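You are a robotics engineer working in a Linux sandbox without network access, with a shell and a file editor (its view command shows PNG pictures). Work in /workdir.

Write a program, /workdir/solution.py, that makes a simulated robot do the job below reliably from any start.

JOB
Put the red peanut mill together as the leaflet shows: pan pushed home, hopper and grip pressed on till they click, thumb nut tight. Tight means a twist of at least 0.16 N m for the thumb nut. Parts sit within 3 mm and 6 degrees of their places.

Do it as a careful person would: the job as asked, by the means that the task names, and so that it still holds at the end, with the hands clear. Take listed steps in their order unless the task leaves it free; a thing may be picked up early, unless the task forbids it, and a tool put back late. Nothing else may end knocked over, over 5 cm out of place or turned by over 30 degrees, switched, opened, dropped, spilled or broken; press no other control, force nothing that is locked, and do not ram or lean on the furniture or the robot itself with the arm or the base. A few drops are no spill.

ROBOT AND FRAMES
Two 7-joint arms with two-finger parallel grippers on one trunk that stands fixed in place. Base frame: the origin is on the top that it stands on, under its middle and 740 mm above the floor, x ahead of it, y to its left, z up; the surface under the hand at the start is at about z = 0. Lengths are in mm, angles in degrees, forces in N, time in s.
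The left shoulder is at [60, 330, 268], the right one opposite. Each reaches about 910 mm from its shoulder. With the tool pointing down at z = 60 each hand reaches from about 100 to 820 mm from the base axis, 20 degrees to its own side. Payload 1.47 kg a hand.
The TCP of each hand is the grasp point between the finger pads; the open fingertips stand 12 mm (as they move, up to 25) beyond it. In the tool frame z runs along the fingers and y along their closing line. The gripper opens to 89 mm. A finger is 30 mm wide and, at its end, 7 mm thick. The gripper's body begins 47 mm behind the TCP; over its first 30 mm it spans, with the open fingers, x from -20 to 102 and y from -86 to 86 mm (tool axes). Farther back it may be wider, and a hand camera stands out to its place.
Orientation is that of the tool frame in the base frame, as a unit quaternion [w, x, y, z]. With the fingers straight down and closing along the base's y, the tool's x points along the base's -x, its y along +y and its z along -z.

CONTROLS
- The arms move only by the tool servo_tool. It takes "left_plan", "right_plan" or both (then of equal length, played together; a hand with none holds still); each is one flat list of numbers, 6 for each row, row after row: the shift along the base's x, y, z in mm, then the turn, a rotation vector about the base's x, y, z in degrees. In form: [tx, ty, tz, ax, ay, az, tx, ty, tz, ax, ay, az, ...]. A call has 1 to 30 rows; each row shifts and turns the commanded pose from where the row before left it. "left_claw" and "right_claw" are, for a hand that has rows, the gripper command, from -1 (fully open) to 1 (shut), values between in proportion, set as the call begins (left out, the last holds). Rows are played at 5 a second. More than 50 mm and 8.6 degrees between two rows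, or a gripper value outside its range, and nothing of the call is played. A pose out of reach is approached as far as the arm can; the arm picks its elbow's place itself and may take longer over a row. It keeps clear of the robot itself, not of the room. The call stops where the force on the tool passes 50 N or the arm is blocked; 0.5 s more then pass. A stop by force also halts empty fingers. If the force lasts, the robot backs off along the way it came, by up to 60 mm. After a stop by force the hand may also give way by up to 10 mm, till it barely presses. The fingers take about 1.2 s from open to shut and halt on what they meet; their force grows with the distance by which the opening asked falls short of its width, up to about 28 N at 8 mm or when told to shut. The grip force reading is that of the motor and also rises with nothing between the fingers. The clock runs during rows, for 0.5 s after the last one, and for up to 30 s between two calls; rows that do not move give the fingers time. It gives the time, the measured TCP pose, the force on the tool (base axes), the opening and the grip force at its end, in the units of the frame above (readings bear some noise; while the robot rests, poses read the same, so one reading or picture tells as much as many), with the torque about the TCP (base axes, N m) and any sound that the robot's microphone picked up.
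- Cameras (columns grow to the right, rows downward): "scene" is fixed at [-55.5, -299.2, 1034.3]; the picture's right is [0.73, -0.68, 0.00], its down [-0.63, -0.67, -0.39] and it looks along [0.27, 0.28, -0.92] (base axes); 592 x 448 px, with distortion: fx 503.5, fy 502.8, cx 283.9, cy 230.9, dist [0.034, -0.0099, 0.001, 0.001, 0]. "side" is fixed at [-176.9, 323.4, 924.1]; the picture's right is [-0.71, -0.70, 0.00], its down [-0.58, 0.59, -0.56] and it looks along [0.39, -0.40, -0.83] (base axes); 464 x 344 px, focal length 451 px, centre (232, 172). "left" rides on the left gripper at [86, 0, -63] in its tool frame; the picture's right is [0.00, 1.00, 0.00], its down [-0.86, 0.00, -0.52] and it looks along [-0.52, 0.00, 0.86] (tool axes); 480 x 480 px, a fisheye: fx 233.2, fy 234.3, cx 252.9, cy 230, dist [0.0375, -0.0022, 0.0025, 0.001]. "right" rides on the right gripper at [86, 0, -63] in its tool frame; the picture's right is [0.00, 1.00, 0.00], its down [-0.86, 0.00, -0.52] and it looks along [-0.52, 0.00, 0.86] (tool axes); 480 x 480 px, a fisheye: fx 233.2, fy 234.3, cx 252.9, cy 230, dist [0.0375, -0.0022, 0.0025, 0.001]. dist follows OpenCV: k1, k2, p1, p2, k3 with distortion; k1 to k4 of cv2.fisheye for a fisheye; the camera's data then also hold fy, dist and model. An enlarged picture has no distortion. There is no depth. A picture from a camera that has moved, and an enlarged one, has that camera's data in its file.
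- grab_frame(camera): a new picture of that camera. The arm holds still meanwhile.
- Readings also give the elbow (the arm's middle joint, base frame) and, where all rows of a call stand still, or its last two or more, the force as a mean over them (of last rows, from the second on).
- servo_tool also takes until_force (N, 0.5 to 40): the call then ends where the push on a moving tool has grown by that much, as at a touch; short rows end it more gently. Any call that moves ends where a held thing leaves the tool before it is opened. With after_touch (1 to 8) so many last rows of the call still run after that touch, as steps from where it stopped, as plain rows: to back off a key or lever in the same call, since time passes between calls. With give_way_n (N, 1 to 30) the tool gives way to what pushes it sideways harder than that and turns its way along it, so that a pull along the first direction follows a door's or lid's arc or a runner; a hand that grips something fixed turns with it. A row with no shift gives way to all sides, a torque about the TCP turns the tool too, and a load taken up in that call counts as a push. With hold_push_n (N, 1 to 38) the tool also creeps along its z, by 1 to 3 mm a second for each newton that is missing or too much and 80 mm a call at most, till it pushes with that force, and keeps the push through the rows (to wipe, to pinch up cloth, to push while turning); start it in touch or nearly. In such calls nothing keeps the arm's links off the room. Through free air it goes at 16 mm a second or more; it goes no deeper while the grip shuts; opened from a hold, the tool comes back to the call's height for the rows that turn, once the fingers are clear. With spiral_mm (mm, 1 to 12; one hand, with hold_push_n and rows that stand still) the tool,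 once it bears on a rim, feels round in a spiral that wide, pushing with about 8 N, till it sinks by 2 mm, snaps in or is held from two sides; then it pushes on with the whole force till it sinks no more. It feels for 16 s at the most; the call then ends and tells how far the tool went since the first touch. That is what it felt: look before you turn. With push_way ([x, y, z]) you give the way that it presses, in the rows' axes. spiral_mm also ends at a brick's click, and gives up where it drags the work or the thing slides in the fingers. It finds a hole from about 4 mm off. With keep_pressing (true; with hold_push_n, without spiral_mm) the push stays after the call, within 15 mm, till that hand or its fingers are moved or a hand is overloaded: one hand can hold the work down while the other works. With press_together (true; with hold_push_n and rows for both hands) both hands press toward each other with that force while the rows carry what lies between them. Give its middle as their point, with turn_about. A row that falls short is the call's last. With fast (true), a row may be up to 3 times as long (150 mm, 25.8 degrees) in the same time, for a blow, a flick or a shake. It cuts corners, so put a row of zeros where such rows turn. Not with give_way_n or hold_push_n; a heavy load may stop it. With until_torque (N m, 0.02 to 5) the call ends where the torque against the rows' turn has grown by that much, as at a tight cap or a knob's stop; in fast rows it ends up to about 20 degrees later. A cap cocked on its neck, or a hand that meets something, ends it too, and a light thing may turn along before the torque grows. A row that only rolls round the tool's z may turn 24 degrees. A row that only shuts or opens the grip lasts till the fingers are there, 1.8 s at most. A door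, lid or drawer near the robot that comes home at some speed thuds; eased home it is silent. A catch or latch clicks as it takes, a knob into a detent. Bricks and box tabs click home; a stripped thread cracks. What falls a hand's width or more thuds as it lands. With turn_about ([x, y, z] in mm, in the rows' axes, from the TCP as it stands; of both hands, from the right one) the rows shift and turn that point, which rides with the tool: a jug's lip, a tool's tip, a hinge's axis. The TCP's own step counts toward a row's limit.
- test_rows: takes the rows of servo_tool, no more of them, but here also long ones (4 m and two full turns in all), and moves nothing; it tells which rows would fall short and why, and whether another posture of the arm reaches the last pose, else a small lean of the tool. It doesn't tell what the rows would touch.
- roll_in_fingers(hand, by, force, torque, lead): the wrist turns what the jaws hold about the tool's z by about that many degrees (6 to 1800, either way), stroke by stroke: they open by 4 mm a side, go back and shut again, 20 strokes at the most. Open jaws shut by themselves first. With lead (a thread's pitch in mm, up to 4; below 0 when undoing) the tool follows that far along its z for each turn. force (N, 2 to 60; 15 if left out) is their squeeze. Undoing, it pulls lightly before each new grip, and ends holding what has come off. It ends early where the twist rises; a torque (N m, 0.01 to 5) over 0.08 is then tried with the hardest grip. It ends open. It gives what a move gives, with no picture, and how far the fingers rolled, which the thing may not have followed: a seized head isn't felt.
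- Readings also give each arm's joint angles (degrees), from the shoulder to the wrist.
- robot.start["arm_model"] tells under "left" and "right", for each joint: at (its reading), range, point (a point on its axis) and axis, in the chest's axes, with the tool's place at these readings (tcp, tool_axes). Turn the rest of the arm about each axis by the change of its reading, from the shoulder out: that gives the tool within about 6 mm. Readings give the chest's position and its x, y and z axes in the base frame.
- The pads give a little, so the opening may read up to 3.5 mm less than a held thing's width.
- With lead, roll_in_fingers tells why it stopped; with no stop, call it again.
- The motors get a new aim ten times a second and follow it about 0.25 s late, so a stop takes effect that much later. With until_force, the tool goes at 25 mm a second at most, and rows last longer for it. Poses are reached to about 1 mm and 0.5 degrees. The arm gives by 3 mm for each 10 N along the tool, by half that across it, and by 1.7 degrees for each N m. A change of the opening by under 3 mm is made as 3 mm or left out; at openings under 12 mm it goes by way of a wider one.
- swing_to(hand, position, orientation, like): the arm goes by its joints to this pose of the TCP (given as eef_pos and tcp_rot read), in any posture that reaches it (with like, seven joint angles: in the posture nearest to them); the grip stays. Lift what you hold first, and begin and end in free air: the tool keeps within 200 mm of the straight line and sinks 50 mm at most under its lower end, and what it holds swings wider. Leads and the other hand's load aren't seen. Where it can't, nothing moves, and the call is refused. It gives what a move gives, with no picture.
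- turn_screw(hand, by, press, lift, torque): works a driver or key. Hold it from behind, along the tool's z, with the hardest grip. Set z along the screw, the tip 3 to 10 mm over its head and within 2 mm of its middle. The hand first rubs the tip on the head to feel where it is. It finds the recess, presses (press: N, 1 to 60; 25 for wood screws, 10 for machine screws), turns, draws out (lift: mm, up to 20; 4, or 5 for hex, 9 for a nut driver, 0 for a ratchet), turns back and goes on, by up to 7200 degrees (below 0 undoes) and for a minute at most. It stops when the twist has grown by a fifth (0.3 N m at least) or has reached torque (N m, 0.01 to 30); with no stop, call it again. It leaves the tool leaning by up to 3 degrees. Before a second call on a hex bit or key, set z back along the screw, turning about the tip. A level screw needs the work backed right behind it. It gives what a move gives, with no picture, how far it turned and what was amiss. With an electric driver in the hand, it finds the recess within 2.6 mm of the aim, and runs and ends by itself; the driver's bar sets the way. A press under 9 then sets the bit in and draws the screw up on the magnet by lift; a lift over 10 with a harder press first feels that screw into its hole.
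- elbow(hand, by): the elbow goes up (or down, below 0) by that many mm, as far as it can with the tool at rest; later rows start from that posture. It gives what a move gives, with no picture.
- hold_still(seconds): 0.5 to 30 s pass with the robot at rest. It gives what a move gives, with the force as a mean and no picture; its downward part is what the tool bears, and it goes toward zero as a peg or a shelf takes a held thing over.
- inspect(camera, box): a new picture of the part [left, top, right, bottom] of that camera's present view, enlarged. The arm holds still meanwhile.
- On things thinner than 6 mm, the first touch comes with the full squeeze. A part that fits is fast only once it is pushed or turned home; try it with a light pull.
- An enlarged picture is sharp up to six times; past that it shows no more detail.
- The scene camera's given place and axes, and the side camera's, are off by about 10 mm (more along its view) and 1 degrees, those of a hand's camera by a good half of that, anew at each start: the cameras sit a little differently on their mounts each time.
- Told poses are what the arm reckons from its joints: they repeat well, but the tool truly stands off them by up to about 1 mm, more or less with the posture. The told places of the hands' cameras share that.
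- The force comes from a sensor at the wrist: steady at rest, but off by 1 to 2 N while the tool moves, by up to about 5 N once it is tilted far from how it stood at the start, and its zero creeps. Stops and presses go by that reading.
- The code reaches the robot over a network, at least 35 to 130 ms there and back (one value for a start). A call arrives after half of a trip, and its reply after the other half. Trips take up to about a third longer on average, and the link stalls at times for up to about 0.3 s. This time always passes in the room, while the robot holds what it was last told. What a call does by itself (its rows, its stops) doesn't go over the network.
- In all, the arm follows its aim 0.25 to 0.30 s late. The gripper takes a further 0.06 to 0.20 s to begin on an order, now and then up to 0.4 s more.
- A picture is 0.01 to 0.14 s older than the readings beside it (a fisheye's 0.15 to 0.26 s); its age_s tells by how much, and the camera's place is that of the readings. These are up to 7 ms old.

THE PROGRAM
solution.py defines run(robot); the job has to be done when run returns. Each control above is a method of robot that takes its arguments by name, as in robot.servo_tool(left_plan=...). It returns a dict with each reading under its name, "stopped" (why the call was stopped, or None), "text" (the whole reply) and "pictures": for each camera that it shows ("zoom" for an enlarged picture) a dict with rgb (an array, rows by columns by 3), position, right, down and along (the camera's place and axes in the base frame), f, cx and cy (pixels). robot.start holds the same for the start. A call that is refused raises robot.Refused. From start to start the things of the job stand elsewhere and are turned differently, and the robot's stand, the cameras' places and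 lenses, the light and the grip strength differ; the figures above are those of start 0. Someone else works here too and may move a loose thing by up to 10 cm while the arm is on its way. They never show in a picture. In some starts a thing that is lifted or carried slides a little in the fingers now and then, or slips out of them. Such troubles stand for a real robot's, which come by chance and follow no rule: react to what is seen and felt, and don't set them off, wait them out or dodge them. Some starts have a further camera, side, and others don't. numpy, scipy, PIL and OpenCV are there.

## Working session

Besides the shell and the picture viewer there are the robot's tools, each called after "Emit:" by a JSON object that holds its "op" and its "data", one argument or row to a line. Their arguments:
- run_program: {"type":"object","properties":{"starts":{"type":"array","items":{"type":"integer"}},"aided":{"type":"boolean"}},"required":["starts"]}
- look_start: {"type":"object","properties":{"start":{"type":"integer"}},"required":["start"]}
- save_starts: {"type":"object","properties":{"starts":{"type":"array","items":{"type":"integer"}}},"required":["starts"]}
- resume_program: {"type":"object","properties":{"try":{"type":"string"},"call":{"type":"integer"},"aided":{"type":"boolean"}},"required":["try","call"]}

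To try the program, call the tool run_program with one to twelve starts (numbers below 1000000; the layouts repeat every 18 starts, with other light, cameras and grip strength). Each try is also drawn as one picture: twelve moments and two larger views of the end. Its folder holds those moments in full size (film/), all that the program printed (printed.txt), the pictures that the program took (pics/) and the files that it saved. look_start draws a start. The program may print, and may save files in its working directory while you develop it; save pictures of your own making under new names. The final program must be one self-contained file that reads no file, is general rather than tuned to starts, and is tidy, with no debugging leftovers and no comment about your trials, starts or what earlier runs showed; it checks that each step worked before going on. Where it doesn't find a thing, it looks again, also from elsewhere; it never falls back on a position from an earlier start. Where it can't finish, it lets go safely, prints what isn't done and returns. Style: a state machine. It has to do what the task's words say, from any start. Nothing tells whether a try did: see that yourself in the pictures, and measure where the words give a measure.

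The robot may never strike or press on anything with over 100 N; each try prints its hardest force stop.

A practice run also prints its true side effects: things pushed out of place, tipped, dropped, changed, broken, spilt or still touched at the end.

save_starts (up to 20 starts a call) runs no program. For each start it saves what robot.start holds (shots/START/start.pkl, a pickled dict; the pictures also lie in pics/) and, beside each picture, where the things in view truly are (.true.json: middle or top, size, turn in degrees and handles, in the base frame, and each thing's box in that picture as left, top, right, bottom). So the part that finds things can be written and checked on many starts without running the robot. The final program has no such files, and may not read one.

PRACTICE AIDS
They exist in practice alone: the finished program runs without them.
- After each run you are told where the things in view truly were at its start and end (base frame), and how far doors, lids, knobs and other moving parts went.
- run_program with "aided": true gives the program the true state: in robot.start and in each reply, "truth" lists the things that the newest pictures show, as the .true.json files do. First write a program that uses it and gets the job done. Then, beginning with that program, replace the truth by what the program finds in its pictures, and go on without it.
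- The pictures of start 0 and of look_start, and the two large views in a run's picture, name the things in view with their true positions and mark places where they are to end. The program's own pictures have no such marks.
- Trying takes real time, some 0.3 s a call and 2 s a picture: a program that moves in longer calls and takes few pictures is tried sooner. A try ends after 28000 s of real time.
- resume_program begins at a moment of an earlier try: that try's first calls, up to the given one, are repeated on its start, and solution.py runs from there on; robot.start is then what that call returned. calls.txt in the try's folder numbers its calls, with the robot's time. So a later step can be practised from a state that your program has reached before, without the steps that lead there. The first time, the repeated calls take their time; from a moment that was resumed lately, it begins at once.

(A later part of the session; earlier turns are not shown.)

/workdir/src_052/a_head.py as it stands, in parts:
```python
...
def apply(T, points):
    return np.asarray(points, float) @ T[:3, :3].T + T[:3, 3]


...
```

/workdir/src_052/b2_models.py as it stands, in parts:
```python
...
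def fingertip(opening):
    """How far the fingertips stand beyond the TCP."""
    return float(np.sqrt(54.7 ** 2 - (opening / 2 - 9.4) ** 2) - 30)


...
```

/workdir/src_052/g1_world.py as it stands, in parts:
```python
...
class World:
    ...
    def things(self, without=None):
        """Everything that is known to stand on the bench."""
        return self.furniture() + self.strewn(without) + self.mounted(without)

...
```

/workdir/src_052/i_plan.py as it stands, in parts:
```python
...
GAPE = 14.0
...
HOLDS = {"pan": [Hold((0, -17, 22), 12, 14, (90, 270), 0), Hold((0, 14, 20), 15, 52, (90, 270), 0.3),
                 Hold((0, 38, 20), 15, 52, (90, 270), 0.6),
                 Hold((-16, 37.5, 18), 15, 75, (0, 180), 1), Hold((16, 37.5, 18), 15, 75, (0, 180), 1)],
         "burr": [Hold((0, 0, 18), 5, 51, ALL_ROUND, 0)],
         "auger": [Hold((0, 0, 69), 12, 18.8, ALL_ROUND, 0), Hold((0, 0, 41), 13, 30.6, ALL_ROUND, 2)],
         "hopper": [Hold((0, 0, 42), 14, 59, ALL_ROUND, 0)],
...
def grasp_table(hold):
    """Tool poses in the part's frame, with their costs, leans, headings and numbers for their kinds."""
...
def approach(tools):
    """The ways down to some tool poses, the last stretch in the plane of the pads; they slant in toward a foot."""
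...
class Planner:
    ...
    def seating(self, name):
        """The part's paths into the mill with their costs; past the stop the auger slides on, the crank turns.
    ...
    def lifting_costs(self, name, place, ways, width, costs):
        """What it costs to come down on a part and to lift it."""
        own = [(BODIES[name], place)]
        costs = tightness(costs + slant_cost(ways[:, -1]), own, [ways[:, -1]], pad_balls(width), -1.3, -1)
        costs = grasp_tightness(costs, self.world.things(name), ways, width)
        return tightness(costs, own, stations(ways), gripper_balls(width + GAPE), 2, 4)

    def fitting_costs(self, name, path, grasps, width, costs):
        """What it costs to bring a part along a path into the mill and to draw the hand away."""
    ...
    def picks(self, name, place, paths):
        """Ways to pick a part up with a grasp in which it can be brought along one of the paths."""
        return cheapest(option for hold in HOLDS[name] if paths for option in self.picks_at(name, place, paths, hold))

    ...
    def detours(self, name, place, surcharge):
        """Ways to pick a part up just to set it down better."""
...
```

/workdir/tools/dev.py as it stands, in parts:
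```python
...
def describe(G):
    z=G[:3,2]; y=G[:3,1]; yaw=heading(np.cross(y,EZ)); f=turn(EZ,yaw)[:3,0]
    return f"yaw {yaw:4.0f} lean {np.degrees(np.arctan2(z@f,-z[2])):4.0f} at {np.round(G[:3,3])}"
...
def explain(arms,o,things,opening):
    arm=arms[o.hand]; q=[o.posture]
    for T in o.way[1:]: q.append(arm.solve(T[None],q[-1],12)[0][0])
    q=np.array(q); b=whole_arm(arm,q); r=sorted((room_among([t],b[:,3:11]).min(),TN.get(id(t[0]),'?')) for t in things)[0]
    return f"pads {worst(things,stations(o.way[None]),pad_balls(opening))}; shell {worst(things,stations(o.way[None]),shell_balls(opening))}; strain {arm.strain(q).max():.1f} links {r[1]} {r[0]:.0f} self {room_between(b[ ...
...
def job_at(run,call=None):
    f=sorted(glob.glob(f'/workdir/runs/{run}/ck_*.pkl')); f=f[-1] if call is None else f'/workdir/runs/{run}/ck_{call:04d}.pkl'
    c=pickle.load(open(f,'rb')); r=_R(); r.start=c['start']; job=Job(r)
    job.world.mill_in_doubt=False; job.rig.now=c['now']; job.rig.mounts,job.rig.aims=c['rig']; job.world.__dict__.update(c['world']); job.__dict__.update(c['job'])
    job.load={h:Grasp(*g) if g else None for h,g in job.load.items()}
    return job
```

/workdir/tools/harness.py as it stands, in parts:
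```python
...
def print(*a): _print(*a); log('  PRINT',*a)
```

View /workdir/view/a.png

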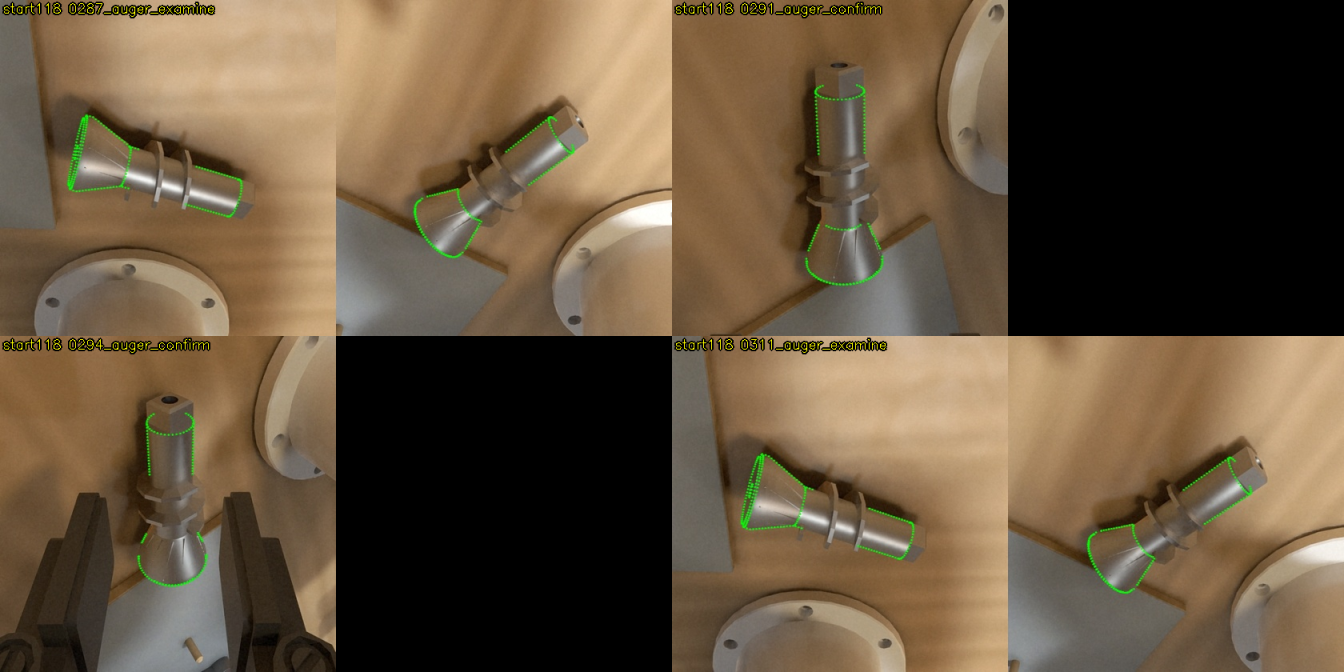

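```bash
cd /workdir && cat > /tmp/p3.py <<'E'
exec(open('/workdir/tools/dev.py').read())
j=job_at('053_start118',262); P=j.planner; name='auger'; place=j.world.loose[name]
print(apply(place,[(0,0,0),(0,0,69),(0,0,81)]))
t=time.time(); a=P.picks(name,place,P.seating(name)); b=P.detours(name,place,3); print(time.time()-t)
for tag,os_ in (('pick',a),('detour',b)):
    for o in os_[:8]:
        G=o.detail.pose; tip=apply(G,(0,0,fingertip(o.detail.width)))
        print(tag,o.hand,round(o.cost,1),describe(G),'tip',tip,explain(j.rig.arms,o,j.world.things(name),o.detail.width+GAPE))
hold=HOLDS['auger'][0]; grasps,priors,leans,yaws,kinds=grasp_table(hold)
m=(leans==90)&(yaws==330); ways=approach(place@grasps[m]); c=P.lifting_costs(name,place,ways,hold.width,priors[m])
f=P.fitting_costs(name,P.seating(name)[0][0],grasps[m],hold.width,np.zeros(m.sum()))[1]
for G,p,x,y in zip(grasps[m],priors[m],c,f): print(describe(G),round(p,2),round(x,2),round(y,2))
E
python3 /tmp/p3.py
```

```text
[[ 192.07 -311.62   17.04]
 [ 173.1  -377.93   15.17]
 [ 169.8  -389.47   14.85]]
3.96751070022583
pick right 8.8 yaw  -30 lean   90 at [-19.  11.  76.] tip [ 2.6 -1.5 76. ] pads table 1.1; shell table 16.5; strain 3.2 links ? 25 self 66 q [-4, -15, -21, 169, -9, 55, -90]
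pick right 9.6 yaw  150 lean  -90 at [-19.  11.  76.] tip [ 2.6 -1.5 76. ] pads table 1.1; shell table 16.5; strain 3.2 links ? 25 self 66 q [-6, -14, -19, 169, -8, 55, 89]
pick right 11.4 yaw    0 lean   60 at [-17.   0.  87.] tip [ 4.8   0.   74.31] pads table 2.7; shell foot 9.8; strain 8.7 links clutter 14 self 37 q [-51, 19, -27, 156, -146, -42, -6]
pick right 13.4 yaw    0 lean   75 at [-18.   0.  86.] tip [ 6.    0.   79.81] pads table 4.6; shell foot 2.4; strain 9.5 links ? 25 self 22 q [-39, 2, -27, 163, -157, -30, 19]
pick right 14.5 yaw  180 lean  -75 at [-18.   0.  86.] tip [ 6.   -0.   79.81] pads table 4.6; shell foot 2.4; strain 9.9 links ? 25 self 22 q [-35, 2, -30, 163, -156, -30, -162]
pick right 15.3 yaw  -15 lean   75 at [-20.   5.  82.] tip [ 3.15 -0.84 75.37] pads table 2.5; shell foot 17.3; strain 11.9 links ? 25 self 52 q [-27, 13, -22, 152, -163, -39, 43]
pick right 15.5 yaw  165 lean  -75 at [-20.   5.  82.] tip [ 3.15 -0.84 75.37] pads table 2.5; shell foot 17.3; strain 12.0 links ? 25 self 52 q [-27, 13, -22, 152, -163, -39, -137]
pick right 16.5 yaw  -15 lean   75 at [-20.   5.  54.] tip [ 3.15 -0.84 47.37] pads table 2.4; shell foot 4.7; strain 10.8 links ? 25 self 47 q [-21, 11, -21, 155, -160, -38, 47]
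detour right 11.6 yaw  150 lean  -90 at [-19.  11.  76.] tip [ 2.6 -1.5 76. ] pads table 1.1; shell table 16.5; strain 3.2 links ? 25 self 66 q [-6, -14, -19, 169, -8, 55, 89]
detour right 12.3 yaw  -15 lean   45 at [-20.   5.  52.] tip [-3.76  1.01 34.99] pads table 3.4; shell foot 8.1; strain 3.5 links clutter 16 self 52 q [-28, -5, -31, 169, 26, 61, -147]
detour right 14.1 yaw  150 lean -105 at [-21.  12.  70.] tip [-0.31  0.18 76.15] pads table 1.8; shell table 18.5; strain 3.2 links ? 25 self 68 q [5, -14, -14, 169, -16, 57, 106]
detour right 14.2 yaw    0 lean   60 at [-17.   0.  87.] tip [ 4.8   0.   74.31] pads table 2.7; shell foot 9.8; strain 8.7 links clutter 14 self 37 q [-51, 19, -27, 156, -146, -42, -6]
detour right 17.4 yaw  180 lean  -75 at [-18.   0.  86.] tip [ 6.   -0.   79.81] pads table 4.6; shell foot 2.4; strain 9.9 links ? 25 self 22 q [-35, 2, -30, 163, -156, -30, -162]
detour right 17.7 yaw  165 lean  -75 at [-20.   5.  82.] tip [ 3.15 -0.84 75.37] pads table 2.5; shell foot 17.3; strain 12.0 links ? 25 self 52 q [-27, 13, -22, 152, -163, -39, -137]
detour right 18.6 yaw  165 lean -105 at [-21.   6.  71.] tip [ 2.45 -0.66 76.93] pads table 3.8; shell foot 8.0; strain 10.5 links ? 25 self 45 q [15, 9, -15, 155, 168, -35, -66]
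detour right 18.7 yaw    0 lean   75 at [-18.   0.  86.] tip [ 6.    0.   79.81] pads table 4.6; shell foot 2.4; strain 9.5 links ? 25 self 22 q [-39, 2, -27, 163, -157, -30, 19]
yaw  -30 lean   90 at [-19.  11.  69.] 1.56 inf 1.52
yaw  -30 lean   90 at [-17.  10.  69.] 0.83 inf 1.54
yaw  -30 lean   90 at [-15.   9.  69.] 0.6 inf 1.59
yaw  -30 lean   90 at [-12.   7.  69.] 0.64 inf 1.73
yaw  -30 lean   90 at [-8.  4. 69.] 0.69 inf 1.91
yaw  -30 lean   90 at [-19.  11.  76.] 1.79 2.95 1.5
yaw  -30 lean   90 at [-17.  10.  76.] 1.05 inf 1.5
yaw  -30 lean   90 at [-15.   9.  76.] 0.83 inf 1.5
yaw  -30 lean   90 at [-12.   7.  76.] 0.87 inf 1.5
yaw  -30 lean   90 at [-8.  4. 76.] 0.92 inf 1.5
yaw  -30 lean   90 at [-19.  11.  62.] 1.79 inf 1.88
yaw  -30 lean   90 at [-17.  10.  62.] 1.05 inf 2.02
yaw  -30 lean   90 at [-15.   9.  62.] 0.83 inf 2.18
yaw  -30 lean   90 at [-12.   7.  62.] 0.87 inf inf
yaw  -30 lean   90 at [-8.  4. 62.] 0.92 inf inf
yaw  -30 lean   90 at [-19.  11.  81.] 2.02 inf 1.5
yaw  -30 lean   90 at [-17.  10.  81.] 1.29 inf 1.5
yaw  -30 lean   90 at [-15.   9.  81.] 1.06 inf 1.5
yaw  -30 lean   90 at [-12.   7.  81.] 1.1 inf 1.5
yaw  -30 lean   90 at [-8.  4. 81.] 1.15 inf 1.5
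yaw  -30 lean   90 at [-19.  11.  57.] 2.02 inf 2.31
yaw  -30 lean   90 at [-17.  10.  57.] 1.29 inf 2.48
yaw  -30 lean   90 at [-15.   9.  57.] 1.06 inf inf
yaw  -30 lean   90 at [-12.   7.  57.] 1.1 inf inf
yaw  -30 lean   90 at [-8.  4. 57.] 1.15 inf inf
```

```bash
cd /workdir && grep -c "good hold" runs/0[345]*/log.txt | grep -v ":0"; for f in runs/0[345]*/log.txt; do s=${f#*start}; s=${s%%/*}; [ $((s%18)) = 10 ] && { echo $f; grep -A6 -m1 "auger pick" $f | cut -c1-150; }; done; cat runs/04[3-9]*/printed.txt runs/053*/printed.txt | sed 's/left\|right/X/g' | sort | uniq -c | sort -rn | head -50
```

```text
runs/053_start118/log.txt:3
runs/035_start46/log.txt
250 auger pick (sim 406, real 406)
   begin right cost 7.3 w19 yaw -30 lean 90 at [-20.1  11.6  76. ] q [-4, -33, -17, 156, -8, 86, -88]
   confirm 254 auger [0.45] w0.35 n204 [-0.5  0.8 -0. ] [ 0.   0.  -0.3] 
   confirm 257 auger [0.42] w0.34 n203 [0.3 0.2 0.1] [0.  0.1 0.2] 
   > 259 r  p [184.1, -388.1, 38.2] F [-0.1, -1.6, 6.7] w 13.7
  PRINT auger, pick: the auger isn't in the right hand
!! TROUBLE
runs/036_start64/log.txt
283 auger pick (sim 474, real 440)
   begin right cost 8.2 w19 yaw -30 lean 90 at [-18.8  10.9  76. ] q [-4, -33, -17, 156, -8, 86, -87]
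   confirm 287 auger [0.45] w0.35 n206 [-0.8  1.   0.3] [ 0.1  0.3 -0.4] 
   confirm 290 auger [0.4] w0.34 n206 [-0.2  0.3  0.3] [0.  0.1 0.2] 
   > 292 r  p [182.2, -387.6, 34.7] F [-0.6, 0.2, 2.1] w 18.9
294 auger carry (sim 500, real 461)
   begin right cost 2.7 to [ 0.  0. 62.] tilt 0 q [24, 9, -6, 132, 71, 106, 36]
runs/038_start82/log.txt
260 auger pick (sim 442, real 625)
   begin right cost 11.8 w31 yaw -15 lean 45 at [-20.1   5.4  44.8] q [-36, -35, -22, 164, 17, 88, -125]
   confirm 267 auger [0.43] w0.33 n166 [0.7 0.2 0.1] [-0.  -0.1 -0.2] 
   confirm 270 auger [0.47] w0.34 n164 [-0.3 -0.3  0.2] [-0.  -0.1 -0.1] 
  PRINT auger, pick: the right hand met something on its way to the auger
!! TROUBLE
271 auger recover (sim 472, real 671)
runs/048_start100/log.txt
310 auger pick (sim 503, real 519)
   > 316 test_rows ["hand would fall short: row 2 (row 2: the arm would meet the robot's body; short by 21.0 mm and 0.0 degrees; no"]
   > 322 test_rows ["hand would fall short: row 2 (row 2: the arm would meet the robot's body; short by 10.0 mm and 0.0 degrees; no"]
   begin right cost 14.5 w19 yaw 150 lean -105 at [-21.   12.1  69.8] q [5, -23, -13, 150, -13, 85, 101]
   confirm 329 auger [0.52] w0.39 n176 [-0.5 -0.   0.5] [ 0.1  0.3 -0.3] 
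   confirm 332 auger [0.55] w0.46 n154 [0.7 0.1 0.3] [0.  0.1 0.1] 
   > 334 r  p [186.0, -381.2, 35.9] F [0.4, -0.1, 0.6] w 18.7
runs/053_start118/log.txt
262 auger pick (sim 416, real 588)
   begin right cost 8.8 w19 yaw -30 lean 90 at [-18.8  10.9  76. ] q [-3, -23, -18, 149, -6, 83, -89]
   confirm 267 auger [0.47] w0.38 n208 [-0.8  1.   0.1] [-0.  -0.1  0. ] 
   confirm 270 auger [0.48] w0.43 n209 [-0.1  0.4  0.4] [0.  0.1 0. ] 
   > 272 r  p [182.7, -387.8, 36.6] F [-0.5, -1.1, 5.7] w 14.8
  PRINT auger, pick: the right hand didn't get a good hold of the auger
!! TROUBLE
     38 The mill is assembled.
      5 pan, pick: the pan isn't where it was
      5 crank, pick: the crank isn't in the X hand
      5 burr, pick: the burr isn't in the X hand
      4 auger, carry: it has shifted in the fingers
      3 pan, insert: injected
      3 nut, take_stock: it wasn't found
      3 grip, take_stock: it wasn't found
      3 grip, carry: the X arm's swing was cut short: stopped (X hand): the held thing X the tool; the commanded pose is now the measured one
      3 burr, pick: the burr isn't where it was
      3 auger, pick: the X hand didn't get a good hold of the auger
      3 auger, insert: it wouldn't go in
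      2 pan, insert: it met something on its way to the mill
      2 nut, pick: the nut isn't in the X hand
      2 nut, carry: it has shifted in the fingers
      2 hopper, pick: the hopper isn't where it was
      2 hopper, carry: injected
      2 grip, carry: it has shifted in the fingers
      2 grip, carry: injected
      2 cover, insert: injected
      2 burr, carry: the burr has X the X hand
      1 pan, pick: the pan isn't in the X hand
      1 nut, set_down: the X arm's swing was cut short: stopped (X hand): the held thing X the tool; the commanded pose is now the measured one
      1 nut, set_down: injected
      1 nut, pick: the nut isn't where it was
      1 nut, insert: injected
      1 hopper, insert: injected
      1 hopper, carry: it has shifted in the fingers
      1 grip, pick: the grip isn't in the X hand
      1 grip, insert: it wouldn't go in
      1 grip, insert: it has shifted in the fingers
      1 grip, insert: injected
      1 grip, carry: the grip isn't in the X hand
      1 grip, carry: the grip has X the X hand
      1 crank, pick: the crank isn't where it was
      1 crank, insert: it wouldn't go in
      1 crank, carry: the crank has X the X hand
      1 crank, carry: the X arm's swing was cut short: stopped (X hand): the held thing X the tool; the commanded pose is now the measured one
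      1 crank, carry: it has shifted in the fingers
      1 crank, carry: injected
      1 cover, carry: the cover has X the X hand
      1 burr, insert: injected
      1 burr, carry: it has shifted in the fingers
      1 burr, carry: injected
      1 auger, set_down: the X arm's swing was cut short: stopped (X hand): the held thing X the tool; the commanded pose is now the measured one
      1 auger, set_down: it has shifted in the fingers
      1 auger, pick: the auger isn't in the X hand
      1 auger, carry: the auger has X the X hand
      1 auger, carry: the X arm's swing was cut short: stopped (X hand): the held thing X the tool; the commanded pose is now the measured one
      1 auger, carry: injected
```

```bash
cd /workdir && cat src/g1_world.py src/h_scout.py; cat /tmp/g3.py
```

```text
# ---------------------------------------------------------------- what is known of the bench

UPRIGHT = np.eye(4)
FIXTURES = [(TABLE, UPRIGHT), (STAND, UPRIGHT), *((FOOT, pose(foot)) for foot in FEET),
            (Body([block(-600, 900, 690, 1200, 0, 1200, False)]), UPRIGHT)]
BACK_WALL = Body([block(193, 400, -1200, 1200, 0, 1200, False), block(-35, 400, -1200, 1200, 600, 1200, False)])
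CLUTTER = Body([block(-90, 900, 570, 1200, 0, 130, False), block(-90, 900, -1200, -570, 0, 130, False)])
UNSEEN = [(BACK_WALL, shift(450)),
          (Body([Prism([[(440, 0), (900, 0), (900, 270), (586, 270)]], -900, 900, False)]), turn(EX, 90))]
PARTS_LAYER = Body([block(60, 900, -900, 900, -200, 0, False)])
PAN_LANE = Body([block(-38, 38, -163, -40, 0, 200, False)])
FLOOR = (TABLE, BODIES["board"], BODIES["fittings"])


class World:
    def __init__(self):
        self.mill = self.board = self.leaflet = None
        self.mill_in_doubt = True
        self.loose = {}
        self.seats = {"mill": np.eye(4)}
        self.square = self.wall_gap = 0.0

    def assembly(self, without=None):
        """The mill and what is on it, in the mill's frame."""
        return [(BODIES[name], seat) for name, seat in self.seats.items() if name != without]

    def stack(self):
        """The mill and those parts on it that have no play."""
        return [(BODIES[name], seat) for name, seat in self.seats.items() if name not in ("pan", "crank", "grip")]

    def mounted(self, without=None):
        return [(body, self.mill @ seat) for body, seat in self.assembly(without)]

    def seat(self, name):
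        """Where a part goes now: the crank follows the auger's square and the grip the crank's pin."""
        if name == "crank":
            return SEATS[name] @ turn(EZ, self.square)
        if name == "grip":
            return self.seats.get("crank", SEATS["crank"]) @ inv(SEATS["crank"]) @ SEATS[name]
        return SEATS[name]

    def turn_crank(self, place):
        """Notes the crank's pose in the mill's frame; the grip goes along."""
        before, self.seats["crank"] = self.seat("grip"), place
        if "grip" in self.seats:
            self.seats["grip"] = self.seat("grip") @ inv(before) @ self.seats["grip"]

    def spot_mill(self, views):
        """Notes where the mill stands if one of some overviews shows it; tells whether one does."""
        body, fits = BODIES["mill"], []
        for view in filter(shows_red, views):
            for _, guess in Chart([view], [BOARD_TOP]).search(body, UPRIGHT, range(0, 360, 5), 2):
                if view.covers(view.project(apply(guess, body.centre)), 40)[0]:
                    fits += [Fit(self.stack(), guess @ turn(EZ, spin), [view], (5, 5, 8, 0.8, 0.8, 3))
                             for spin in (0, 90, 180, 270)]
        fit = max(fits, key=lambda fit: fit.score, default=None)
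        if fit is None or fit.score < 0.3:
            return False
        self.mill, self.mill_in_doubt = level(fit.pose, BOARD_TOP), False
        return True

    def furniture(self):
        if self.board is None or self.leaflet is None:
            return FIXTURES + UNSEEN
        return FIXTURES + [(BODIES["board"], self.board), (BODIES["fittings"], self.board),
                           (CLUTTER, shift(y=self.board[1, 3])), (BODIES["leaflet"], self.leaflet),
                           (BACK_WALL, self.leaflet @ shift(self.wall_gap) @ turn(EX, -90))]

    def note(self, name, place):
        """Notes where a loose part lies; the wall is taken to be right behind the leaflet till a part shows more."""
        self.loose[name] = place
        depth = apply(inv(self.leaflet) @ place, BODIES[name].creases[:, :3])[:, 0].max()
        self.wall_gap = max(self.wall_gap, depth + 2 - BODIES["leaflet"].high[0])

    def strewn(self, without=None):
        return [(BODIES[name], at) for name, at in self.loose.items() if name != without]

    def in_lane(self):
        """The parts that lie in the way of the pan, as long as that isn't in the mill."""
        return [name for name, at in self.loose.items() if name != "pan" and "pan" not in self.seats and
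                room_among([(PAN_LANE, self.mill)], carried(at, body_balls(BODIES[name])))[0] < 0]

    def things(self, without=None):
        """Everything that is known to stand on the bench."""
        return self.furniture() + self.strewn(without) + self.mounted(without)

    def in_sight(self, without):
        """The things that may stand before a part in a picture."""
        return [(body, at) for body, at in self.things(without) if body is not BACK_WALL]

    def hazards(self, loaded=False):
        """What a swinging arm keeps clear of: it stays above any place where a part might lie.

        With a load it may go lower once the tall parts are in the mill.
        """
        if self.mill_in_doubt:
            return self.furniture() + [(PARTS_LAYER, shift(z=185))]
        top = 105 if not loaded or "auger" not in self.seats else 73 if "cover" not in self.seats else 52
        return self.things() + [(PARTS_LAYER, shift(z=top))]


# ---------------------------------------------------------------- moving and looking

# The middles of the overviews on the left hand's side, and of those farther out where a part may roll.
PATCHES = ((400, 110), (140, 110), (150, 370), (400, 370))
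OUTSKIRTS = ((560, 400), (330, 520))


class Scout:
    """Moves the arms through free air and looks at things."""

    def __init__(self, rig, world):
        self.rig, self.world = rig, world
        self.load = dict.fromkeys(HANDS)

    def balls(self, hand):
        balls = gripper_balls(self.rig.opening(hand))
        if self.load[hand]:
            name, grasp, _ = self.load[hand]
            balls = np.vstack([balls, carried(inv(grasp), body_balls(BODIES[name]))[0]])
        return balls

    def arm_balls(self, hand):
        return whole_arm(self.rig.arms[hand], self.rig.joints(hand))[0]

    def travel(self, hand, posture):
        """Swings to a posture; tells whether there was a way."""
        def swing(stop):
            taken = self.rig.swing(hand, stop)
            if load and not self.rig.grips(hand):
                raise Trouble(f"the {load.name} has left the {hand} hand")
            return taken

        load, refused = self.load[hand], []
        router = Router(self.rig.arms[hand], self.world.hazards(bool(load)), self.balls(hand),
                        self.arm_balls(other(hand)))
        while len(refused) < 3 and (route := router.route(self.rig.joints(hand), posture, refused)):
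            route = router.gentle(self.rig.joints(hand), route) if load and not refused else route
            taken = len(list(itertools.takewhile(swing, route)))
            if taken >= len(route) - 1:
                return taken == len(route)
            refused.append(route[taken])
        return False

    def aim(self, hand, point, distances, slants, dislike=None, shun=None):
        """Points the camera at a point; slant is the line of sight's angle from the vertical.

        dislike gives a cost for each camera place; shun are spheres that the arm has to leave room for.
        """
        arm, mount, things = self.rig.arms[hand], self.rig.mounts[hand], self.world.hazards()
        sight = unit(mount[:3, :3] @ (0, -0.3, 1))
        tools = np.array([pose(point) @ tool_down((0, 0, 0), yaw, slant - angle(sight, EZ)) @
                          pose(-mount[:3, 3] - distance * sight)
                          for yaw in range(0, 360, 20) for slant in slants for distance in distances])
        tools = tools[room_among(things, carried(tools, self.balls(hand))) > 20]
        if not len(tools):
            return False
        costs, postures = reach(arm, tools[:, None], things)
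        others = self.arm_balls(other(hand))
        others = others if shun is None else np.vstack([others, shun])
        costs[room_between(whole_arm(arm, postures), others) < 25] = np.inf
        eyes = (tools @ mount)[:, :3, 3]
        line = point + np.linspace(0.25, 1, 16)[:, None] * (eyes - point)[:, None]
        line = np.concatenate([line, np.full((*line.shape[:2], 1), 6.0)], 2)
        screens = [(body, at) for body, at in things if body is not PARTS_LAYER]
        costs += 3 * (room_among(screens, line) < 0) + 3 * (room_between(line, others) < -10)
        costs += np.abs(postures - self.rig.joints(hand)).max(1) / 400 + (dislike(eyes) if dislike else 0)
        return any(self.travel(hand, postures[i]) for i in np.argsort(costs)[:5] if np.isfinite(costs[i]))

    def retire(self, hand):
        """Takes an arm out to its own side."""
        return self.aim(hand, np.array([330, 400 * side(hand), 0.0]), [380, 440], (0, 12))

    def make_room(self, hand):
        """Takes the other arm aside, if need be after this one has got out of its way."""
        return self.retire(other(hand)) or (self.retire(hand) and self.retire(other(hand)))

    def lookout(self, point):
        """The hand that is to look at a point; the other arm goes aside if it is near."""
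        hand = HANDS[int(point[1] < 0)]
        hand = other(hand) if self.load[hand] else hand
        if np.linalg.norm((self.arm_balls(other(hand))[7:, :2] - point[:2]), axis=1).min() < 280:
            self.make_room(hand)
        return hand

    def overview(self, hand, x, y):
        """A view of a patch of the table with the tool's pose, if the hand can get there."""
        point = np.array([x, y, 0.0])
        if not self.aim(hand, point, [400], (-8, 0, 8, 16), lambda eyes: np.hypot(*(eyes - point)[:, :2].T) / 150):
            return []
        return [(hand, self.rig.tool(hand), self.rig.look(hand, point, 220))]

    def sweep(self, patches=PATCHES):
        """Overviews of the bench."""
        for hand in HANDS + HANDS[:1]:
            if abs(self.rig.tool(hand)[1, 3]) < 300:
                self.retire(hand)
        shots = []
        for hand in HANDS:
            shots += [shot for x, y in patches for shot in self.overview(hand, x, y * side(hand))]
        return shots

    def views_round(self, point):
        """Overviews of the surroundings of a point."""
        hand = self.lookout(point)
        return [view for aside in (-60, 60) for _, _, view in self.overview(hand, point[0], point[1] + aside)]

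    def calibrate(self, hand):
        """Finds out how the camera truly sits on the hand, from the mill as seen from several sides."""
        sightings = []
        for bearing, slant in ((0, 45), (-70, 40), (70, 40), (180, 8)):
            point = apply(self.world.mill, (0, -15, 60))
            wanted = turn(EZ, bearing + 90 * side(hand))[:2, 0]
            if self.aim(hand, point, [270, 320], [slant], lambda eyes: -8 * unit((eyes - point)[:, :2]) @ wanted):
                view = self.rig.look(hand, point, 115)
                fit = Fit(self.world.assembly(), self.world.mill, [view], (9, 9, 9, 0.8, 0.8, 2))
                if fit.score > 0.3:
                    sightings.append((self.rig.tool(hand), fit))
        self.retire(hand)
        if len(sightings) < 3:
            raise Trouble(f"the {hand} camera didn't see the mill from enough sides")
        mount, mill, miss = solve_mount(sightings, self.rig.mounts[hand], self.world.mill)
        if miss > 1.5:
            raise Trouble(f"the {hand} camera's views of the mill don't agree")
        self.rig.mounts[hand], self.world.mill = mount, mill

    def close_views(self, point, radius, front=(0, 0, 0)):
        """Two views of a point from different sides, and from its front if it has one."""
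        views, hand = [], self.lookout(point)

        def dislike(eyes):
            lines = unit((eyes - point) * (1, 1, 0))
            alike = sum(6 * np.abs(lines[:, :2] @ unit((view.eye - point)[:2]) + 0.3) for view in views)
            return alike + (eyes - point)[:, 2] / 60 + 8 * np.maximum(0, 0.3 - lines @ front)

        for _ in range(2):
            if self.aim(hand, point, [215, 260, 310], [22, 35], dislike):
                views.append(self.rig.look(hand, point, radius))
        return views

    def examine(self, name, guess, again=True):
        """Notes where a loose part lies if a close look finds it near the guess; tells whether it did."""
        self.world.loose.pop(name, None)
        body, point, things = BODIES[name], apply(guess, BODIES[name].centre), self.world.in_sight(name)
        views = self.close_views(point, body.radius + 25)
        heights = body.lowest(guess) // 8 * 8 + np.array([-8, 0, 8, 16])
        chart = Chart(views, heights[heights >= 0], around(point, 90))
        guesses = [guess] + [fit.pose for fit in find_part(name, chart, self.world, 1, True)]
        fit = best_fit(body, guesses, views, (2, 2, 2, 7, 7, 4), things)
        for _ in range(3 if fit.score > 0.15 else 0):
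            tilted = [fit.pose @ turn(axis, 16, body.centre) for axis in (EX, -EX, EY, -EY)]
            alike = lookalikes(name, fit.pose, views, things)
            rival = best_fit(body, tilted + alike, views, (2, 2, 2, 6, 6, 4), things)
            if not rival.beats(fit, 0.015):
                break
            fit = rival
        if fit.score > 0.35 and np.linalg.norm(apply(fit.pose, body.centre) - point) > 22:
            return again and self.examine(name, fit.pose, False)
        clear = fit.score > (0.4 if len(fit.scores) > 1 else 0.5) and min(fit.scores) > 0.3 and fit.weakest > 0.2
        if clear and not shows_through(body, fit.pose, views, self.world.mounted(name)):
            same_way_up = name != "hopper" or fit.pose[:3, 2] @ guess[:3, 2] > -0.3
            self.world.note(name, fit.pose if same_way_up else fit.pose @ turned_over(name))
        return name in self.world.loose

    def locate(self, name, chart, count=4, tumbled=True):
        """Looks closely at the places where the chart seems to show the part; tells whether it was at one."""
        visited = []
        for fit in find_part(name, chart, self.world, count, tumbled):
            point = apply(fit.pose, BODIES[name].centre)
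            if len(visited) < count and all(np.linalg.norm(point - each) > 20 for each in visited):
                visited.append(point)
                if self.examine(name, fit.pose):
                    return True
        return False
exec(open('/workdir/tools/dev.py').read())
j=job_at('050_start6',747); P=j.planner; w=j.world; name='grip'; B=BODIES[name]
def lying(xy,yaw):
    R=turn(EZ,yaw)@turn(EY,83); R=pose(-apply(R,B.centre))@R; return pose((*xy,-B.lowest(R)))@R
def report(tag,T):
    w.loose[name]=T; o=P.detours(name,T,3); n=P.nudges(name)
    print(tag,apply(T,B.centre).round(),'detours',len(o),o and (o[0].hand,round(float(o[0].cost),1),o[0].detail.width),'nudges',len(n),n and (n[0].hand,round(float(n[0].cost),1),(n[0].way[2]-n[0].way[1])[:2,3].round()),flush=True)
for a in range(-90,136,22):
    d=turn(EZ,a)[:2,0]; report(f'foot {a}',lying(FEET[1][:2]+79.5*d,a+90))
for a in (0,-30,-60,-90):
    d=turn(EZ,a)[:2,0]; report(f'stand {a}',lying(67*d,a+90))
for xy in ((0,-150),(-50,-150),(40,-150),(100,-100),(100,-480),(250,-560),(-30,-470)):
    for yaw in (0,90,200): report(f'free {yaw}',lying(xy,yaw))
```

```bash
cd /workdir && cat src/b1_shapes.py src/b3_vision.py
```

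```text
# ---------------------------------------------------------------- solid shapes

SMOOTH = np.cos(np.radians(21))


def arc(radius, start=0.0, end=360.0, centre=(0, 0), count=None):
    count = count or max(4, int(abs(end - start) / 10) + 1)
    a = np.radians(np.linspace(start, end, count, endpoint=abs(end - start) < 360))
    return np.c_[np.cos(a), np.sin(a)] * radius + centre


def rectangle(x0, x1, y0, y1):
    return np.array([(x0, y0), (x1, y0), (x1, y1), (x0, y1)], float)


def along_loop(loop, spacing):
    """Evenly spaced points of a closed polygon, and its direction there."""
    steps = np.roll(loop, -1, 0) - loop
    ends = np.cumsum(np.linalg.norm(steps, axis=1))
    count = max(4, int(ends[-1] / spacing))
    s = (np.arange(count) + 0.5) * ends[-1] / count
    i = np.searchsorted(ends, s)
    return loop[i] + steps[i] - unit(steps[i]) * (ends[i] - s)[:, None], unit(steps[i])


def corners(loop):
    steps = unit(np.roll(loop, -1, 0) - loop)
    return loop[np.sum(steps * np.roll(steps, 1, 0), 1) < SMOOTH]


class Outline:
    """The signed distance to a flat figure: one polygon less the others."""

    def __init__(self, loops):
        self.loops = [np.asarray(loop, float) for loop in loops]
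        self.low, self.high = self.loops[0].min(0) - 12, self.loops[0].max(0) + 12
        self.cell = max(0.2, (self.high - self.low).max() / 700)
        mask = np.zeros(np.ceil((self.high - self.low) / self.cell).astype(int)[::-1] + 1, np.uint8)
        for i, loop in enumerate(self.loops):
            cv2.fillPoly(mask, [np.round((loop - self.low) / self.cell * 16).astype(np.int32)], int(i == 0), shift=4)
        outside, inside = (cv2.distanceTransform(m, cv2.DIST_L2, 0) for m in (1 - mask, mask))
        self.field = (outside - inside + mask) * self.cell

    def distance(self, uv):
        near = np.clip(uv, self.low, self.high)
        value = map_coordinates(self.field, ((near - self.low) / self.cell).T[::-1], order=1, mode="nearest")
        beyond = np.maximum(np.abs(uv - (self.low + self.high) / 2) - (self.high - self.low) / 2 + 12, 0)
        return np.where(np.any(near != uv, 1), np.maximum(value, np.hypot(*beyond.T)), value)


class Prism:
    def __init__(self, loops, bottom, top, edges=True):
        self.outline, self.bottom, self.top, self.edges = Outline(loops), bottom, top, edges
        self.box = np.r_[self.outline.low + 12, bottom], np.r_[self.outline.high - 12, top]

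    def distance(self, p):
        a, b = self.outline.distance(p[:, :2]), np.maximum(self.bottom - p[:, 2], p[:, 2] - self.top)
        return np.where((a > 0) & (b > 0), np.hypot(a, b), np.maximum(a, b))

    def creases(self, spacing):
        """Rows of a point and the edge's direction."""
        heights = along_loop(np.array([(0, self.bottom), (0, self.top)], float), spacing)[0][:, 1]
        for loop in self.outline.loops:
            points, ways = along_loop(loop, spacing)
            yield from ([*p, z, *w, 0] for z in (self.bottom, self.top) for p, w in zip(points, ways))
            yield from ([*c, z, 0, 0, 1] for c in corners(loop) for z in heights[:len(heights) // 2])

    def contours(self, eye, spacing):
        return np.zeros((0, 6))


class Lathe:
    """A counter-clockwise profile of (radius, height), spun about an upright axis."""

    def __init__(self, profile, centre=(0, 0), edges=True):
        self.profile, self.centre, self.edges = np.array(profile, float), np.array(centre, float), edges
        self.outline = Outline([np.where(self.profile == (0, np.nan), -3, self.profile)])
        radius, top = self.profile.max(0)
        self.box = np.r_[self.centre - radius, self.profile[:, 1].min()], np.r_[self.centre + radius, top]

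    def distance(self, p):
        return self.outline.distance(np.c_[np.hypot(*(p[:, :2] - self.centre).T), p[:, 2]])

    def creases(self, spacing):
        for radius, z in corners(self.profile):
            if radius:
                ring = arc(1, count=max(12, int(2 * np.pi * radius / spacing)))
                yield from ([*(self.centre + radius * c), z, -c[1], c[0], 0] for c in ring)

    def contours(self, eye, spacing):
        """Where the surface turns away from the eye."""
        points, ways = along_loop(self.profile, spacing)
        keep = (points[:, 0] > 0) & (ways[:, 1] > 0.05)
        (r, z), (nz, nr) = points[keep].T, (ways[keep] * (-1, 1)).T
        side = eye[:2] - self.centre
        cos = (nr * r - nz * (eye[2] - z)) / (nr * np.hypot(*side) + 1e-9)
        r, z, nr, nz, cos = (np.tile(v[np.abs(cos) < 1], 2) for v in (r, z, nr, nz, cos))
        a = np.arctan2(side[1], side[0]) + np.arccos(cos) * np.repeat((1, -1), len(cos) // 2)
        out = np.c_[np.cos(a), np.sin(a)]
        p = np.c_[self.centre + out * r[:, None], z]
        rows = [np.c_[p, unit(np.cross(np.c_[out * nr[:, None], nz], p - eye))]]
        steps = unit(np.roll(self.profile, -1, 0) - self.profile)
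        for (r, z), below, above in zip(self.profile, np.roll(steps, 1, 0), steps):
            if r and SMOOTH <= below @ above:
                out = arc(1, count=int(2 * np.pi * r / spacing))
                p = np.c_[self.centre + out * r, np.full(len(out), z)]
                facing = [np.sum(np.c_[out * w[1], np.full(len(out), -w[0])] * (eye - p), 1) for w in (below, above)]
                rows.append(np.c_[p, -out[:, 1], out[:, 0], 0 * p[:, 2]][facing[0] * facing[1] < 0])
        return np.vstack(rows)


def block(x0, x1, y0, y1, z0, z1, edges=True):
    return Prism([rectangle(x0, x1, y0, y1)], z0, z1, edges)


class Body:
    """A union of shapes, with the edges that it shows to a camera."""

    def __init__(self, shapes, spacing=1.5):
        self.shapes, self.spacing = shapes, spacing
        self.low = np.min([s.box[0] for s in shapes], 0)
        self.high = np.max([s.box[1] for s in shapes], 0)
        self.centre, self.radius = (self.low + self.high) / 2, np.linalg.norm(self.high - self.low) / 2
        rows = np.array([row for s in shapes if s.edges for row in s.creases(spacing)], float).reshape(-1, 6)
        a = unit(np.cross(rows[:, 3:], (0.36, 0.48, 0.8)))
        ring = arc(max(0.9, spacing / 4), 3, 363, count=32)
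        around = rows[:, None, :3] + ring[:, :1] * a[:, None] + ring[:, 1:] * np.cross(rows[:, 3:], a)[:, None]
        filled = (self.distance(around.reshape(-1, 3), 2) < 0.08).reshape(-1, 32).sum(1)
        self.creases = rows[(np.abs(filled - 17) > 2) & (filled < 29)]

    def distance(self, p, limit=60.0):
        """The signed distance of points, cut off at the limit."""
        d = np.full(len(p), float(limit))
        close = np.flatnonzero(np.all((p > self.low - limit) & (p < self.high + limit), 1))
        for shape in self.shapes if len(close) else ():
            near = close[np.all((p[close] > shape.box[0] - limit) & (p[close] < shape.box[1] + limit), 1)]
            if len(near):
                d[near] = np.minimum(d[near], shape.distance(p[near]))
        return d

    def lowest(self, at):
        return apply(at, self.creases[:, :3])[:, 2].min()

    def hides(self, points, eye, depth=0.35):
        """Whether the body lies between each point and the eye."""
        ways = unit(eye - points)
        middle = np.sum((self.centre - points) * ways, 1)
        half = np.sqrt(np.maximum(0, self.radius ** 2 + middle ** 2 - np.sum((self.centre - points) ** 2, 1)))
        first = np.maximum(middle - half, 0.6)
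        last = np.minimum(middle + half, np.linalg.norm(eye - points, axis=1) - 12)
        hit = np.flatnonzero((half > 0) & (last > first))
        s = first[hit, None] + (last - first)[hit, None] * np.linspace(0, 1, 48) ** 1.5
        samples = points[hit, None] + s[..., None] * ways[hit, None]
        hidden = np.zeros(len(points), bool)
        hidden[hit] = (self.distance(samples.reshape(-1, 3), 1) < -depth).reshape(-1, 48).any(1)
        return hidden

    def edges(self, eye):
        """Rows of a point and a direction, whether they are hidden or not."""
        return np.vstack([self.creases] + [s.contours(eye, self.spacing) for s in self.shapes if s.edges])

# ---------------------------------------------------------------- pictures and pose fitting

# How well a model's edges match a picture where the thing isn't; more than that is evidence.
CHANCE = 0.25


class View:
    """A picture with its camera's pose, and what of the robot stands in front of the lens."""

    def __init__(self, picture, camera, screens=()):
        self.rgb, self.camera, self.screens = picture["rgb"], camera, list(screens)
        self.focal = np.array([picture["f"], picture.get("fy", picture["f"])])
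        self.middle = np.array([picture["cx"], picture["cy"]])
        self.fisheye = picture["dist"] if picture.get("model") == "fisheye" else None
        self.cache = {}

    @property
    def eye(self):
        return self.camera[:3, 3]

    def project(self, points):
        p = (np.atleast_2d(points) - self.eye) @ self.camera[:3, :3]
        if self.fisheye is None:
            return p[:, :2] / np.maximum(p[:, 2:], 1) * self.focal + self.middle
        r = np.hypot(p[:, 0], p[:, 1]) + 1e-9
        t = np.arctan2(r, p[:, 2])
        bent = t * np.polyval([*self.fisheye[::-1], 1], t * t)
        return p[:, :2] * (bent / r)[:, None] * self.focal + self.middle

    def covers(self, uv, border=3):
        inside = np.all((uv > border) & (uv < np.array(self.rgb.shape[1::-1]) - 1 - border), 1)
        if self.fisheye is not None:
            inside &= np.linalg.norm((uv - self.middle) / self.focal, axis=1) < 1.08
        return inside

    def scale(self, point):
        """Pixels for each mm at a point."""
        return self.focal[0] / np.linalg.norm(point - self.eye)

    def tones(self):
        return np.log(self.rgb.astype(np.float32) + 30)

    def slopes(self, blur):
        """The picture's gradients and their noise."""
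        if blur not in self.cache:
            smooth = cv2.GaussianBlur(self.tones(), (0, 0), blur)
            gx, gy = (cv2.Sobel(smooth, cv2.CV_32F, *d, scale=blur / 8) for d in ((1, 0), (0, 1)))
            noise = np.median(np.sqrt(np.sum(gx[::3, ::3] ** 2 + gy[::3, ::3] ** 2, 2)))
            self.cache[blur] = gx, gy, float(np.clip(noise, 0.003, 0.012))
        return self.cache[blur]

    def profiles(self, uv, normals, offsets, blur):
        """How clear an edge crosses each normal at each offset, from 0 to 1."""
        gx, gy, noise = self.slopes(blur)
        at = (uv[:, None] + offsets[:, None] * normals[:, None]).astype(np.float32)
        gx, gy = (cv2.remap(g, at, None, cv2.INTER_LINEAR) for g in (gx, gy))
        nx, ny = normals.T[:, :, None, None]
        across, along = np.sum((gx * nx + gy * ny) ** 2, 2), np.sum((gx * ny - gy * nx) ** 2, 2)
        strength = np.sqrt(np.maximum(0, across - 4 * along - noise ** 2))
        return np.sqrt(across), strength / (strength + 4 * noise)


def visible_edges(pieces, T, view, others=(), most=900):
    """Edge points and directions, in the base frame, of pieces (body, pose) that move with T."""
    placed = [(body, T @ at) for body, at in pieces]
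    found = []
    for body, at in placed:
        rows = body.edges(apply(inv(at), view.eye))
        points, ways = apply(at, rows[:, :3]), rows[:, 3:] @ at[:3, :3].T
        keep = np.flatnonzero(view.covers(view.project(points)) &
                              (np.abs(np.sum(unit(points - view.eye) * ways, 1)) < 0.97))
        keep = keep[np.linspace(0, len(keep) - 1, min(most, len(keep))).astype(int)]
        for cover, where in placed + list(others) + view.screens:
            back = inv(where)
            keep = keep[~cover.hides(apply(back, points[keep]), apply(back, view.eye))]
        found.append(np.c_[points, ways][keep])
    return np.vstack(found)


class Trace:
    """The edges that one view shows near a model's edges, and how the model's edges move with its pose."""

    def __init__(self, view, rows, pivot, reach):
        points = rows[:, :3]
        self.scale = view.scale(points.mean(0))
        self.uv = view.project(points)
        flow = np.stack([view.project(points + 0.1 * e) - self.uv for e in np.eye(3)], 2) * 10
        self.normals = unit(np.einsum("nij,nj->ni", flow, rows[:, 3:]))[:, ::-1] * (1, -1)
        push = np.einsum("ni,nij->nj", self.normals, flow)
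        self.jacobian = np.c_[push, np.cross(points - pivot, push)]
        span = max(4.0, reach * self.scale)
        self.step = 2.0 if span > 45 else 1.0
        self.offsets = np.arange(-np.ceil(span / self.step), np.ceil(span / self.step) + 1) * self.step
        height, clear = view.profiles(self.uv, self.normals, self.offsets, 1.8 if span > 45 else 1.1)
        before, here, after = height[:, :-2], height[:, 1:-1], height[:, 2:]
        peak = (here > before) & (here >= after)
        self.peaks = np.pad(clear[:, 1:-1] * peak, ((0, 0), (1, 1)))
        exact = self.offsets[1:-1] + self.step * (after - before) / (2 * np.maximum(2 * here - before - after, 1e-9))
        best = np.argsort(-self.peaks[:, 1:-1], 1)[:, :7]
        self.places = np.take_along_axis(exact * peak, best, 1)
        self.weights = np.take_along_axis(self.peaks[:, 1:-1], best, 1)

    def merits(self, moves, width):
        """For many small moves of the model, how near its edges come to those of the picture."""
        near = np.exp(-0.5 * ((self.offsets[:, None, None] - self.places) / max(width * self.scale, 1)) ** 2)
        table = (near * self.weights).max(2)
        table[[0, -1]] = 0
        index = np.clip(np.rint((moves @ self.jacobian.T - self.offsets[0]) / self.step), 0, len(table) - 1)
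        return table[index.astype(int), np.arange(table.shape[1])].mean(1)

    def pull(self, move, width):
        """The weight and the miss in pixels of each edge point."""
        miss = self.places - (self.jacobian @ move)[:, None]
        width = max(width * self.scale, 0.7)
        near = self.weights * np.exp(-0.5 * (miss / width) ** 2)
        total = near.sum(1) + 1e-9
        return total / (total + 0.15) / (width ** 2 + 1), np.sum(near * miss, 1) / total

    def support(self, move):
        """How well the picture bears out all the edges, and those of the direction that it bears out least."""
        miss = self.places - (self.jacobian @ move)[:, None]
        borne = (self.weights * np.exp(-0.5 * (miss / max(0.4 * self.scale, 0.9)) ** 2)).max(1)
        shares = (self.normals @ arc(1, 0, 157.5, count=8).T) ** 4 + 1e-9
        return borne.mean(), np.min(borne @ shares / shares.sum(0))


class Fit:
    """The pose at which a model's edges match those of some views."""

    def __init__(self, pieces, guess, views, spread, others=(), pivot=None, play=0.5, frame=np.eye(4)):
        """spread: how far the guess may be off, in mm along and degrees about the axes of the frame."""
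        self.pose, self.scores, self.information = guess, [0.0], np.zeros((6, 6))
        self.score = self.weakest = self.points = self.evidence = 0
        centre = pieces[0][0].centre if pivot is None else pivot
        sigma = np.r_[spread[:3], np.radians(spread[3:])] + 1e-4
        wide = min(30.0, 2 * (sigma[:3].max() + 0.6 * pieces[0][0].radius * sigma[3:].max()))
        scatter = np.kron(np.eye(2), frame[:3, :3]) * sigma
        prior = np.linalg.inv(scatter @ scatter.T)
        stages = (max(wide, 4.0), 250), (max(wide / 3, 3.0), 400), (2.5, 700), (1.5, 900)
        for stage, (reach, most) in enumerate(stages):
            self.pivot = apply(self.pose, centre)
            seen = [(view, visible_edges(pieces, self.pose, view, others, most)) for view in views]
            traces = [Trace(view, rows, self.pivot, reach) for view, rows in seen if len(rows) > 12]
            if not traces:
                return
            off = np.r_[self.pivot - apply(guess, centre), np.radians(rotvec(self.pose @ inv(guess)))]
            if stage < 2:
                move = self.explore(traces, off, prior, scatter / (1 + 1.5 * stage), reach)
                moves = self.settle(traces, move, off, prior, play, (reach / 12, reach / 20))
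            else:
                moves = self.settle(traces, np.zeros(6), off, prior, play, (reach / 3.5, reach / 5, reach / 8))
            self.pose = pose(self.pivot) @ twist(moves[0]) @ pose(-self.pivot) @ self.pose
        supports = np.array([trace.support(move) for trace, move in zip(traces, moves[1:])])
        counts = [len(trace.uv) for trace in traces]
        self.scores, self.points = supports[:, 0], sum(counts)
        self.score, self.weakest = np.average(supports, 0, np.minimum(counts, 100))
        self.evidence = (self.scores - CHANCE) @ counts / len(views)

    def beats(self, rival, margin):
        """Whether this fit has more evidence than another, by a margin for each edge point."""
        return self.evidence > rival.evidence + margin * rival.points / len(rival.scores)

    @staticmethod
    def explore(traces, off, prior, scatter, reach):
        """A random search that narrows down on the best moves."""
        random = np.random.default_rng(0)
        best = np.zeros((1, 6))
        for count, narrow, width in ((1500, 1.0, 1 / 7), (700, 0.35, 1 / 11), (500, 0.15, 1 / 18)):
            moves = np.vstack([best, best[np.arange(count) % len(best)] +
                               random.normal(size=(count, 6)) @ scatter.T * narrow])
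            merit = np.mean([trace.merits(moves, reach * width) for trace in traces], 0)
            best = moves[np.argsort(0.002 * np.sum((moves + off) @ prior * (moves + off), 1) - merit)[:20]]
        return best[0]

    def settle(self, traces, move, off, prior, play, widths):
        """Weighted least squares; each camera may stand off its told place by about the play."""
        size = 6 + 3 * len(traces)
        x = np.r_[move, np.zeros(size - 6)]
        prior = block_diag(prior, np.eye(size - 6) / (play if len(traces) > 1 else 1e-3) ** 2)
        maps = [np.c_[np.eye(6), np.eye(6, 3) @ np.eye(3, size - 6, 3 * i)] for i in range(len(traces))]
        for width in np.repeat(widths, 4):
            H, g = np.zeros((size, size)), np.zeros(size)
            for trace, M in zip(traces, maps):
                weight, miss = trace.pull(M @ x, width)
                J = trace.jacobian @ M
                H, g = H + 0.4 * J.T @ (J * weight[:, None]), g + 0.4 * J.T @ (weight * miss)
            x = x + np.linalg.solve(H + prior, g - prior @ (x + np.r_[off, np.zeros(size - 6)]))
        self.information = H[:6, :6]
        return [x[:6]] + [M @ x for M in maps]


def shows_through(body, place, views, things):
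    """Whether the views show edges of other things that the body would hide if it were there."""
    back, supports = inv(place), []
    moves = [np.r_[offset, 0, 0, 0] for offset in itertools.product((-1, 0, 1), repeat=3)]
    for view in views:
        rows = visible_edges(things, np.eye(4), view)
        rows = rows[body.hides(apply(back, rows[:, :3]), apply(back, view.eye), 1.5)]
        if len(rows) > 40:
            trace = Trace(view, rows, place[:3, 3], 3)
            supports.append(max(trace.support(move)[0] for move in moves))
    return sum(supports) > (CHANCE + 0.03) * len(supports)


def solve_mount(sightings, mount, mill):
    """A camera's true pose on its hand and the mill's pose, from the mill's fits in views from several sides.

    A sighting is the tool's pose and the fit that was made with the camera on the given mount.
    """
    def unpack(x):
        return mount @ twist(x[:6]), pose(x[6:9]) @ mill @ turn(EZ, np.degrees(x[9]))

    def misses(x):
        truly, place = unpack(x)
        found = [x[:3] / 6, x[3:6] / 0.012, [(place[2, 3] - BOARD_TOP) / 0.4]]
        for tool, fit in sightings:
            drift = tool @ mount @ inv(truly) @ inv(tool) @ place @ inv(fit.pose)
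            miss = np.r_[apply(drift, fit.pivot) - fit.pivot, np.radians(rotvec(drift))]
            doubt = np.linalg.inv(fit.information + 1e-6 * np.eye(6)) * 9 + np.diag([0.5] * 3 + [0.002] * 3) ** 2
            found.append(np.linalg.solve(np.linalg.cholesky(doubt), miss))
        return np.concatenate(found)

    result = least_squares(misses, np.zeros(10), loss="soft_l1", x_scale=[1, 1, 1, .005, .005, .005, 1, 1, 1, .005])
    return *unpack(result.x), float(np.sqrt(np.mean(result.fun ** 2)))
```

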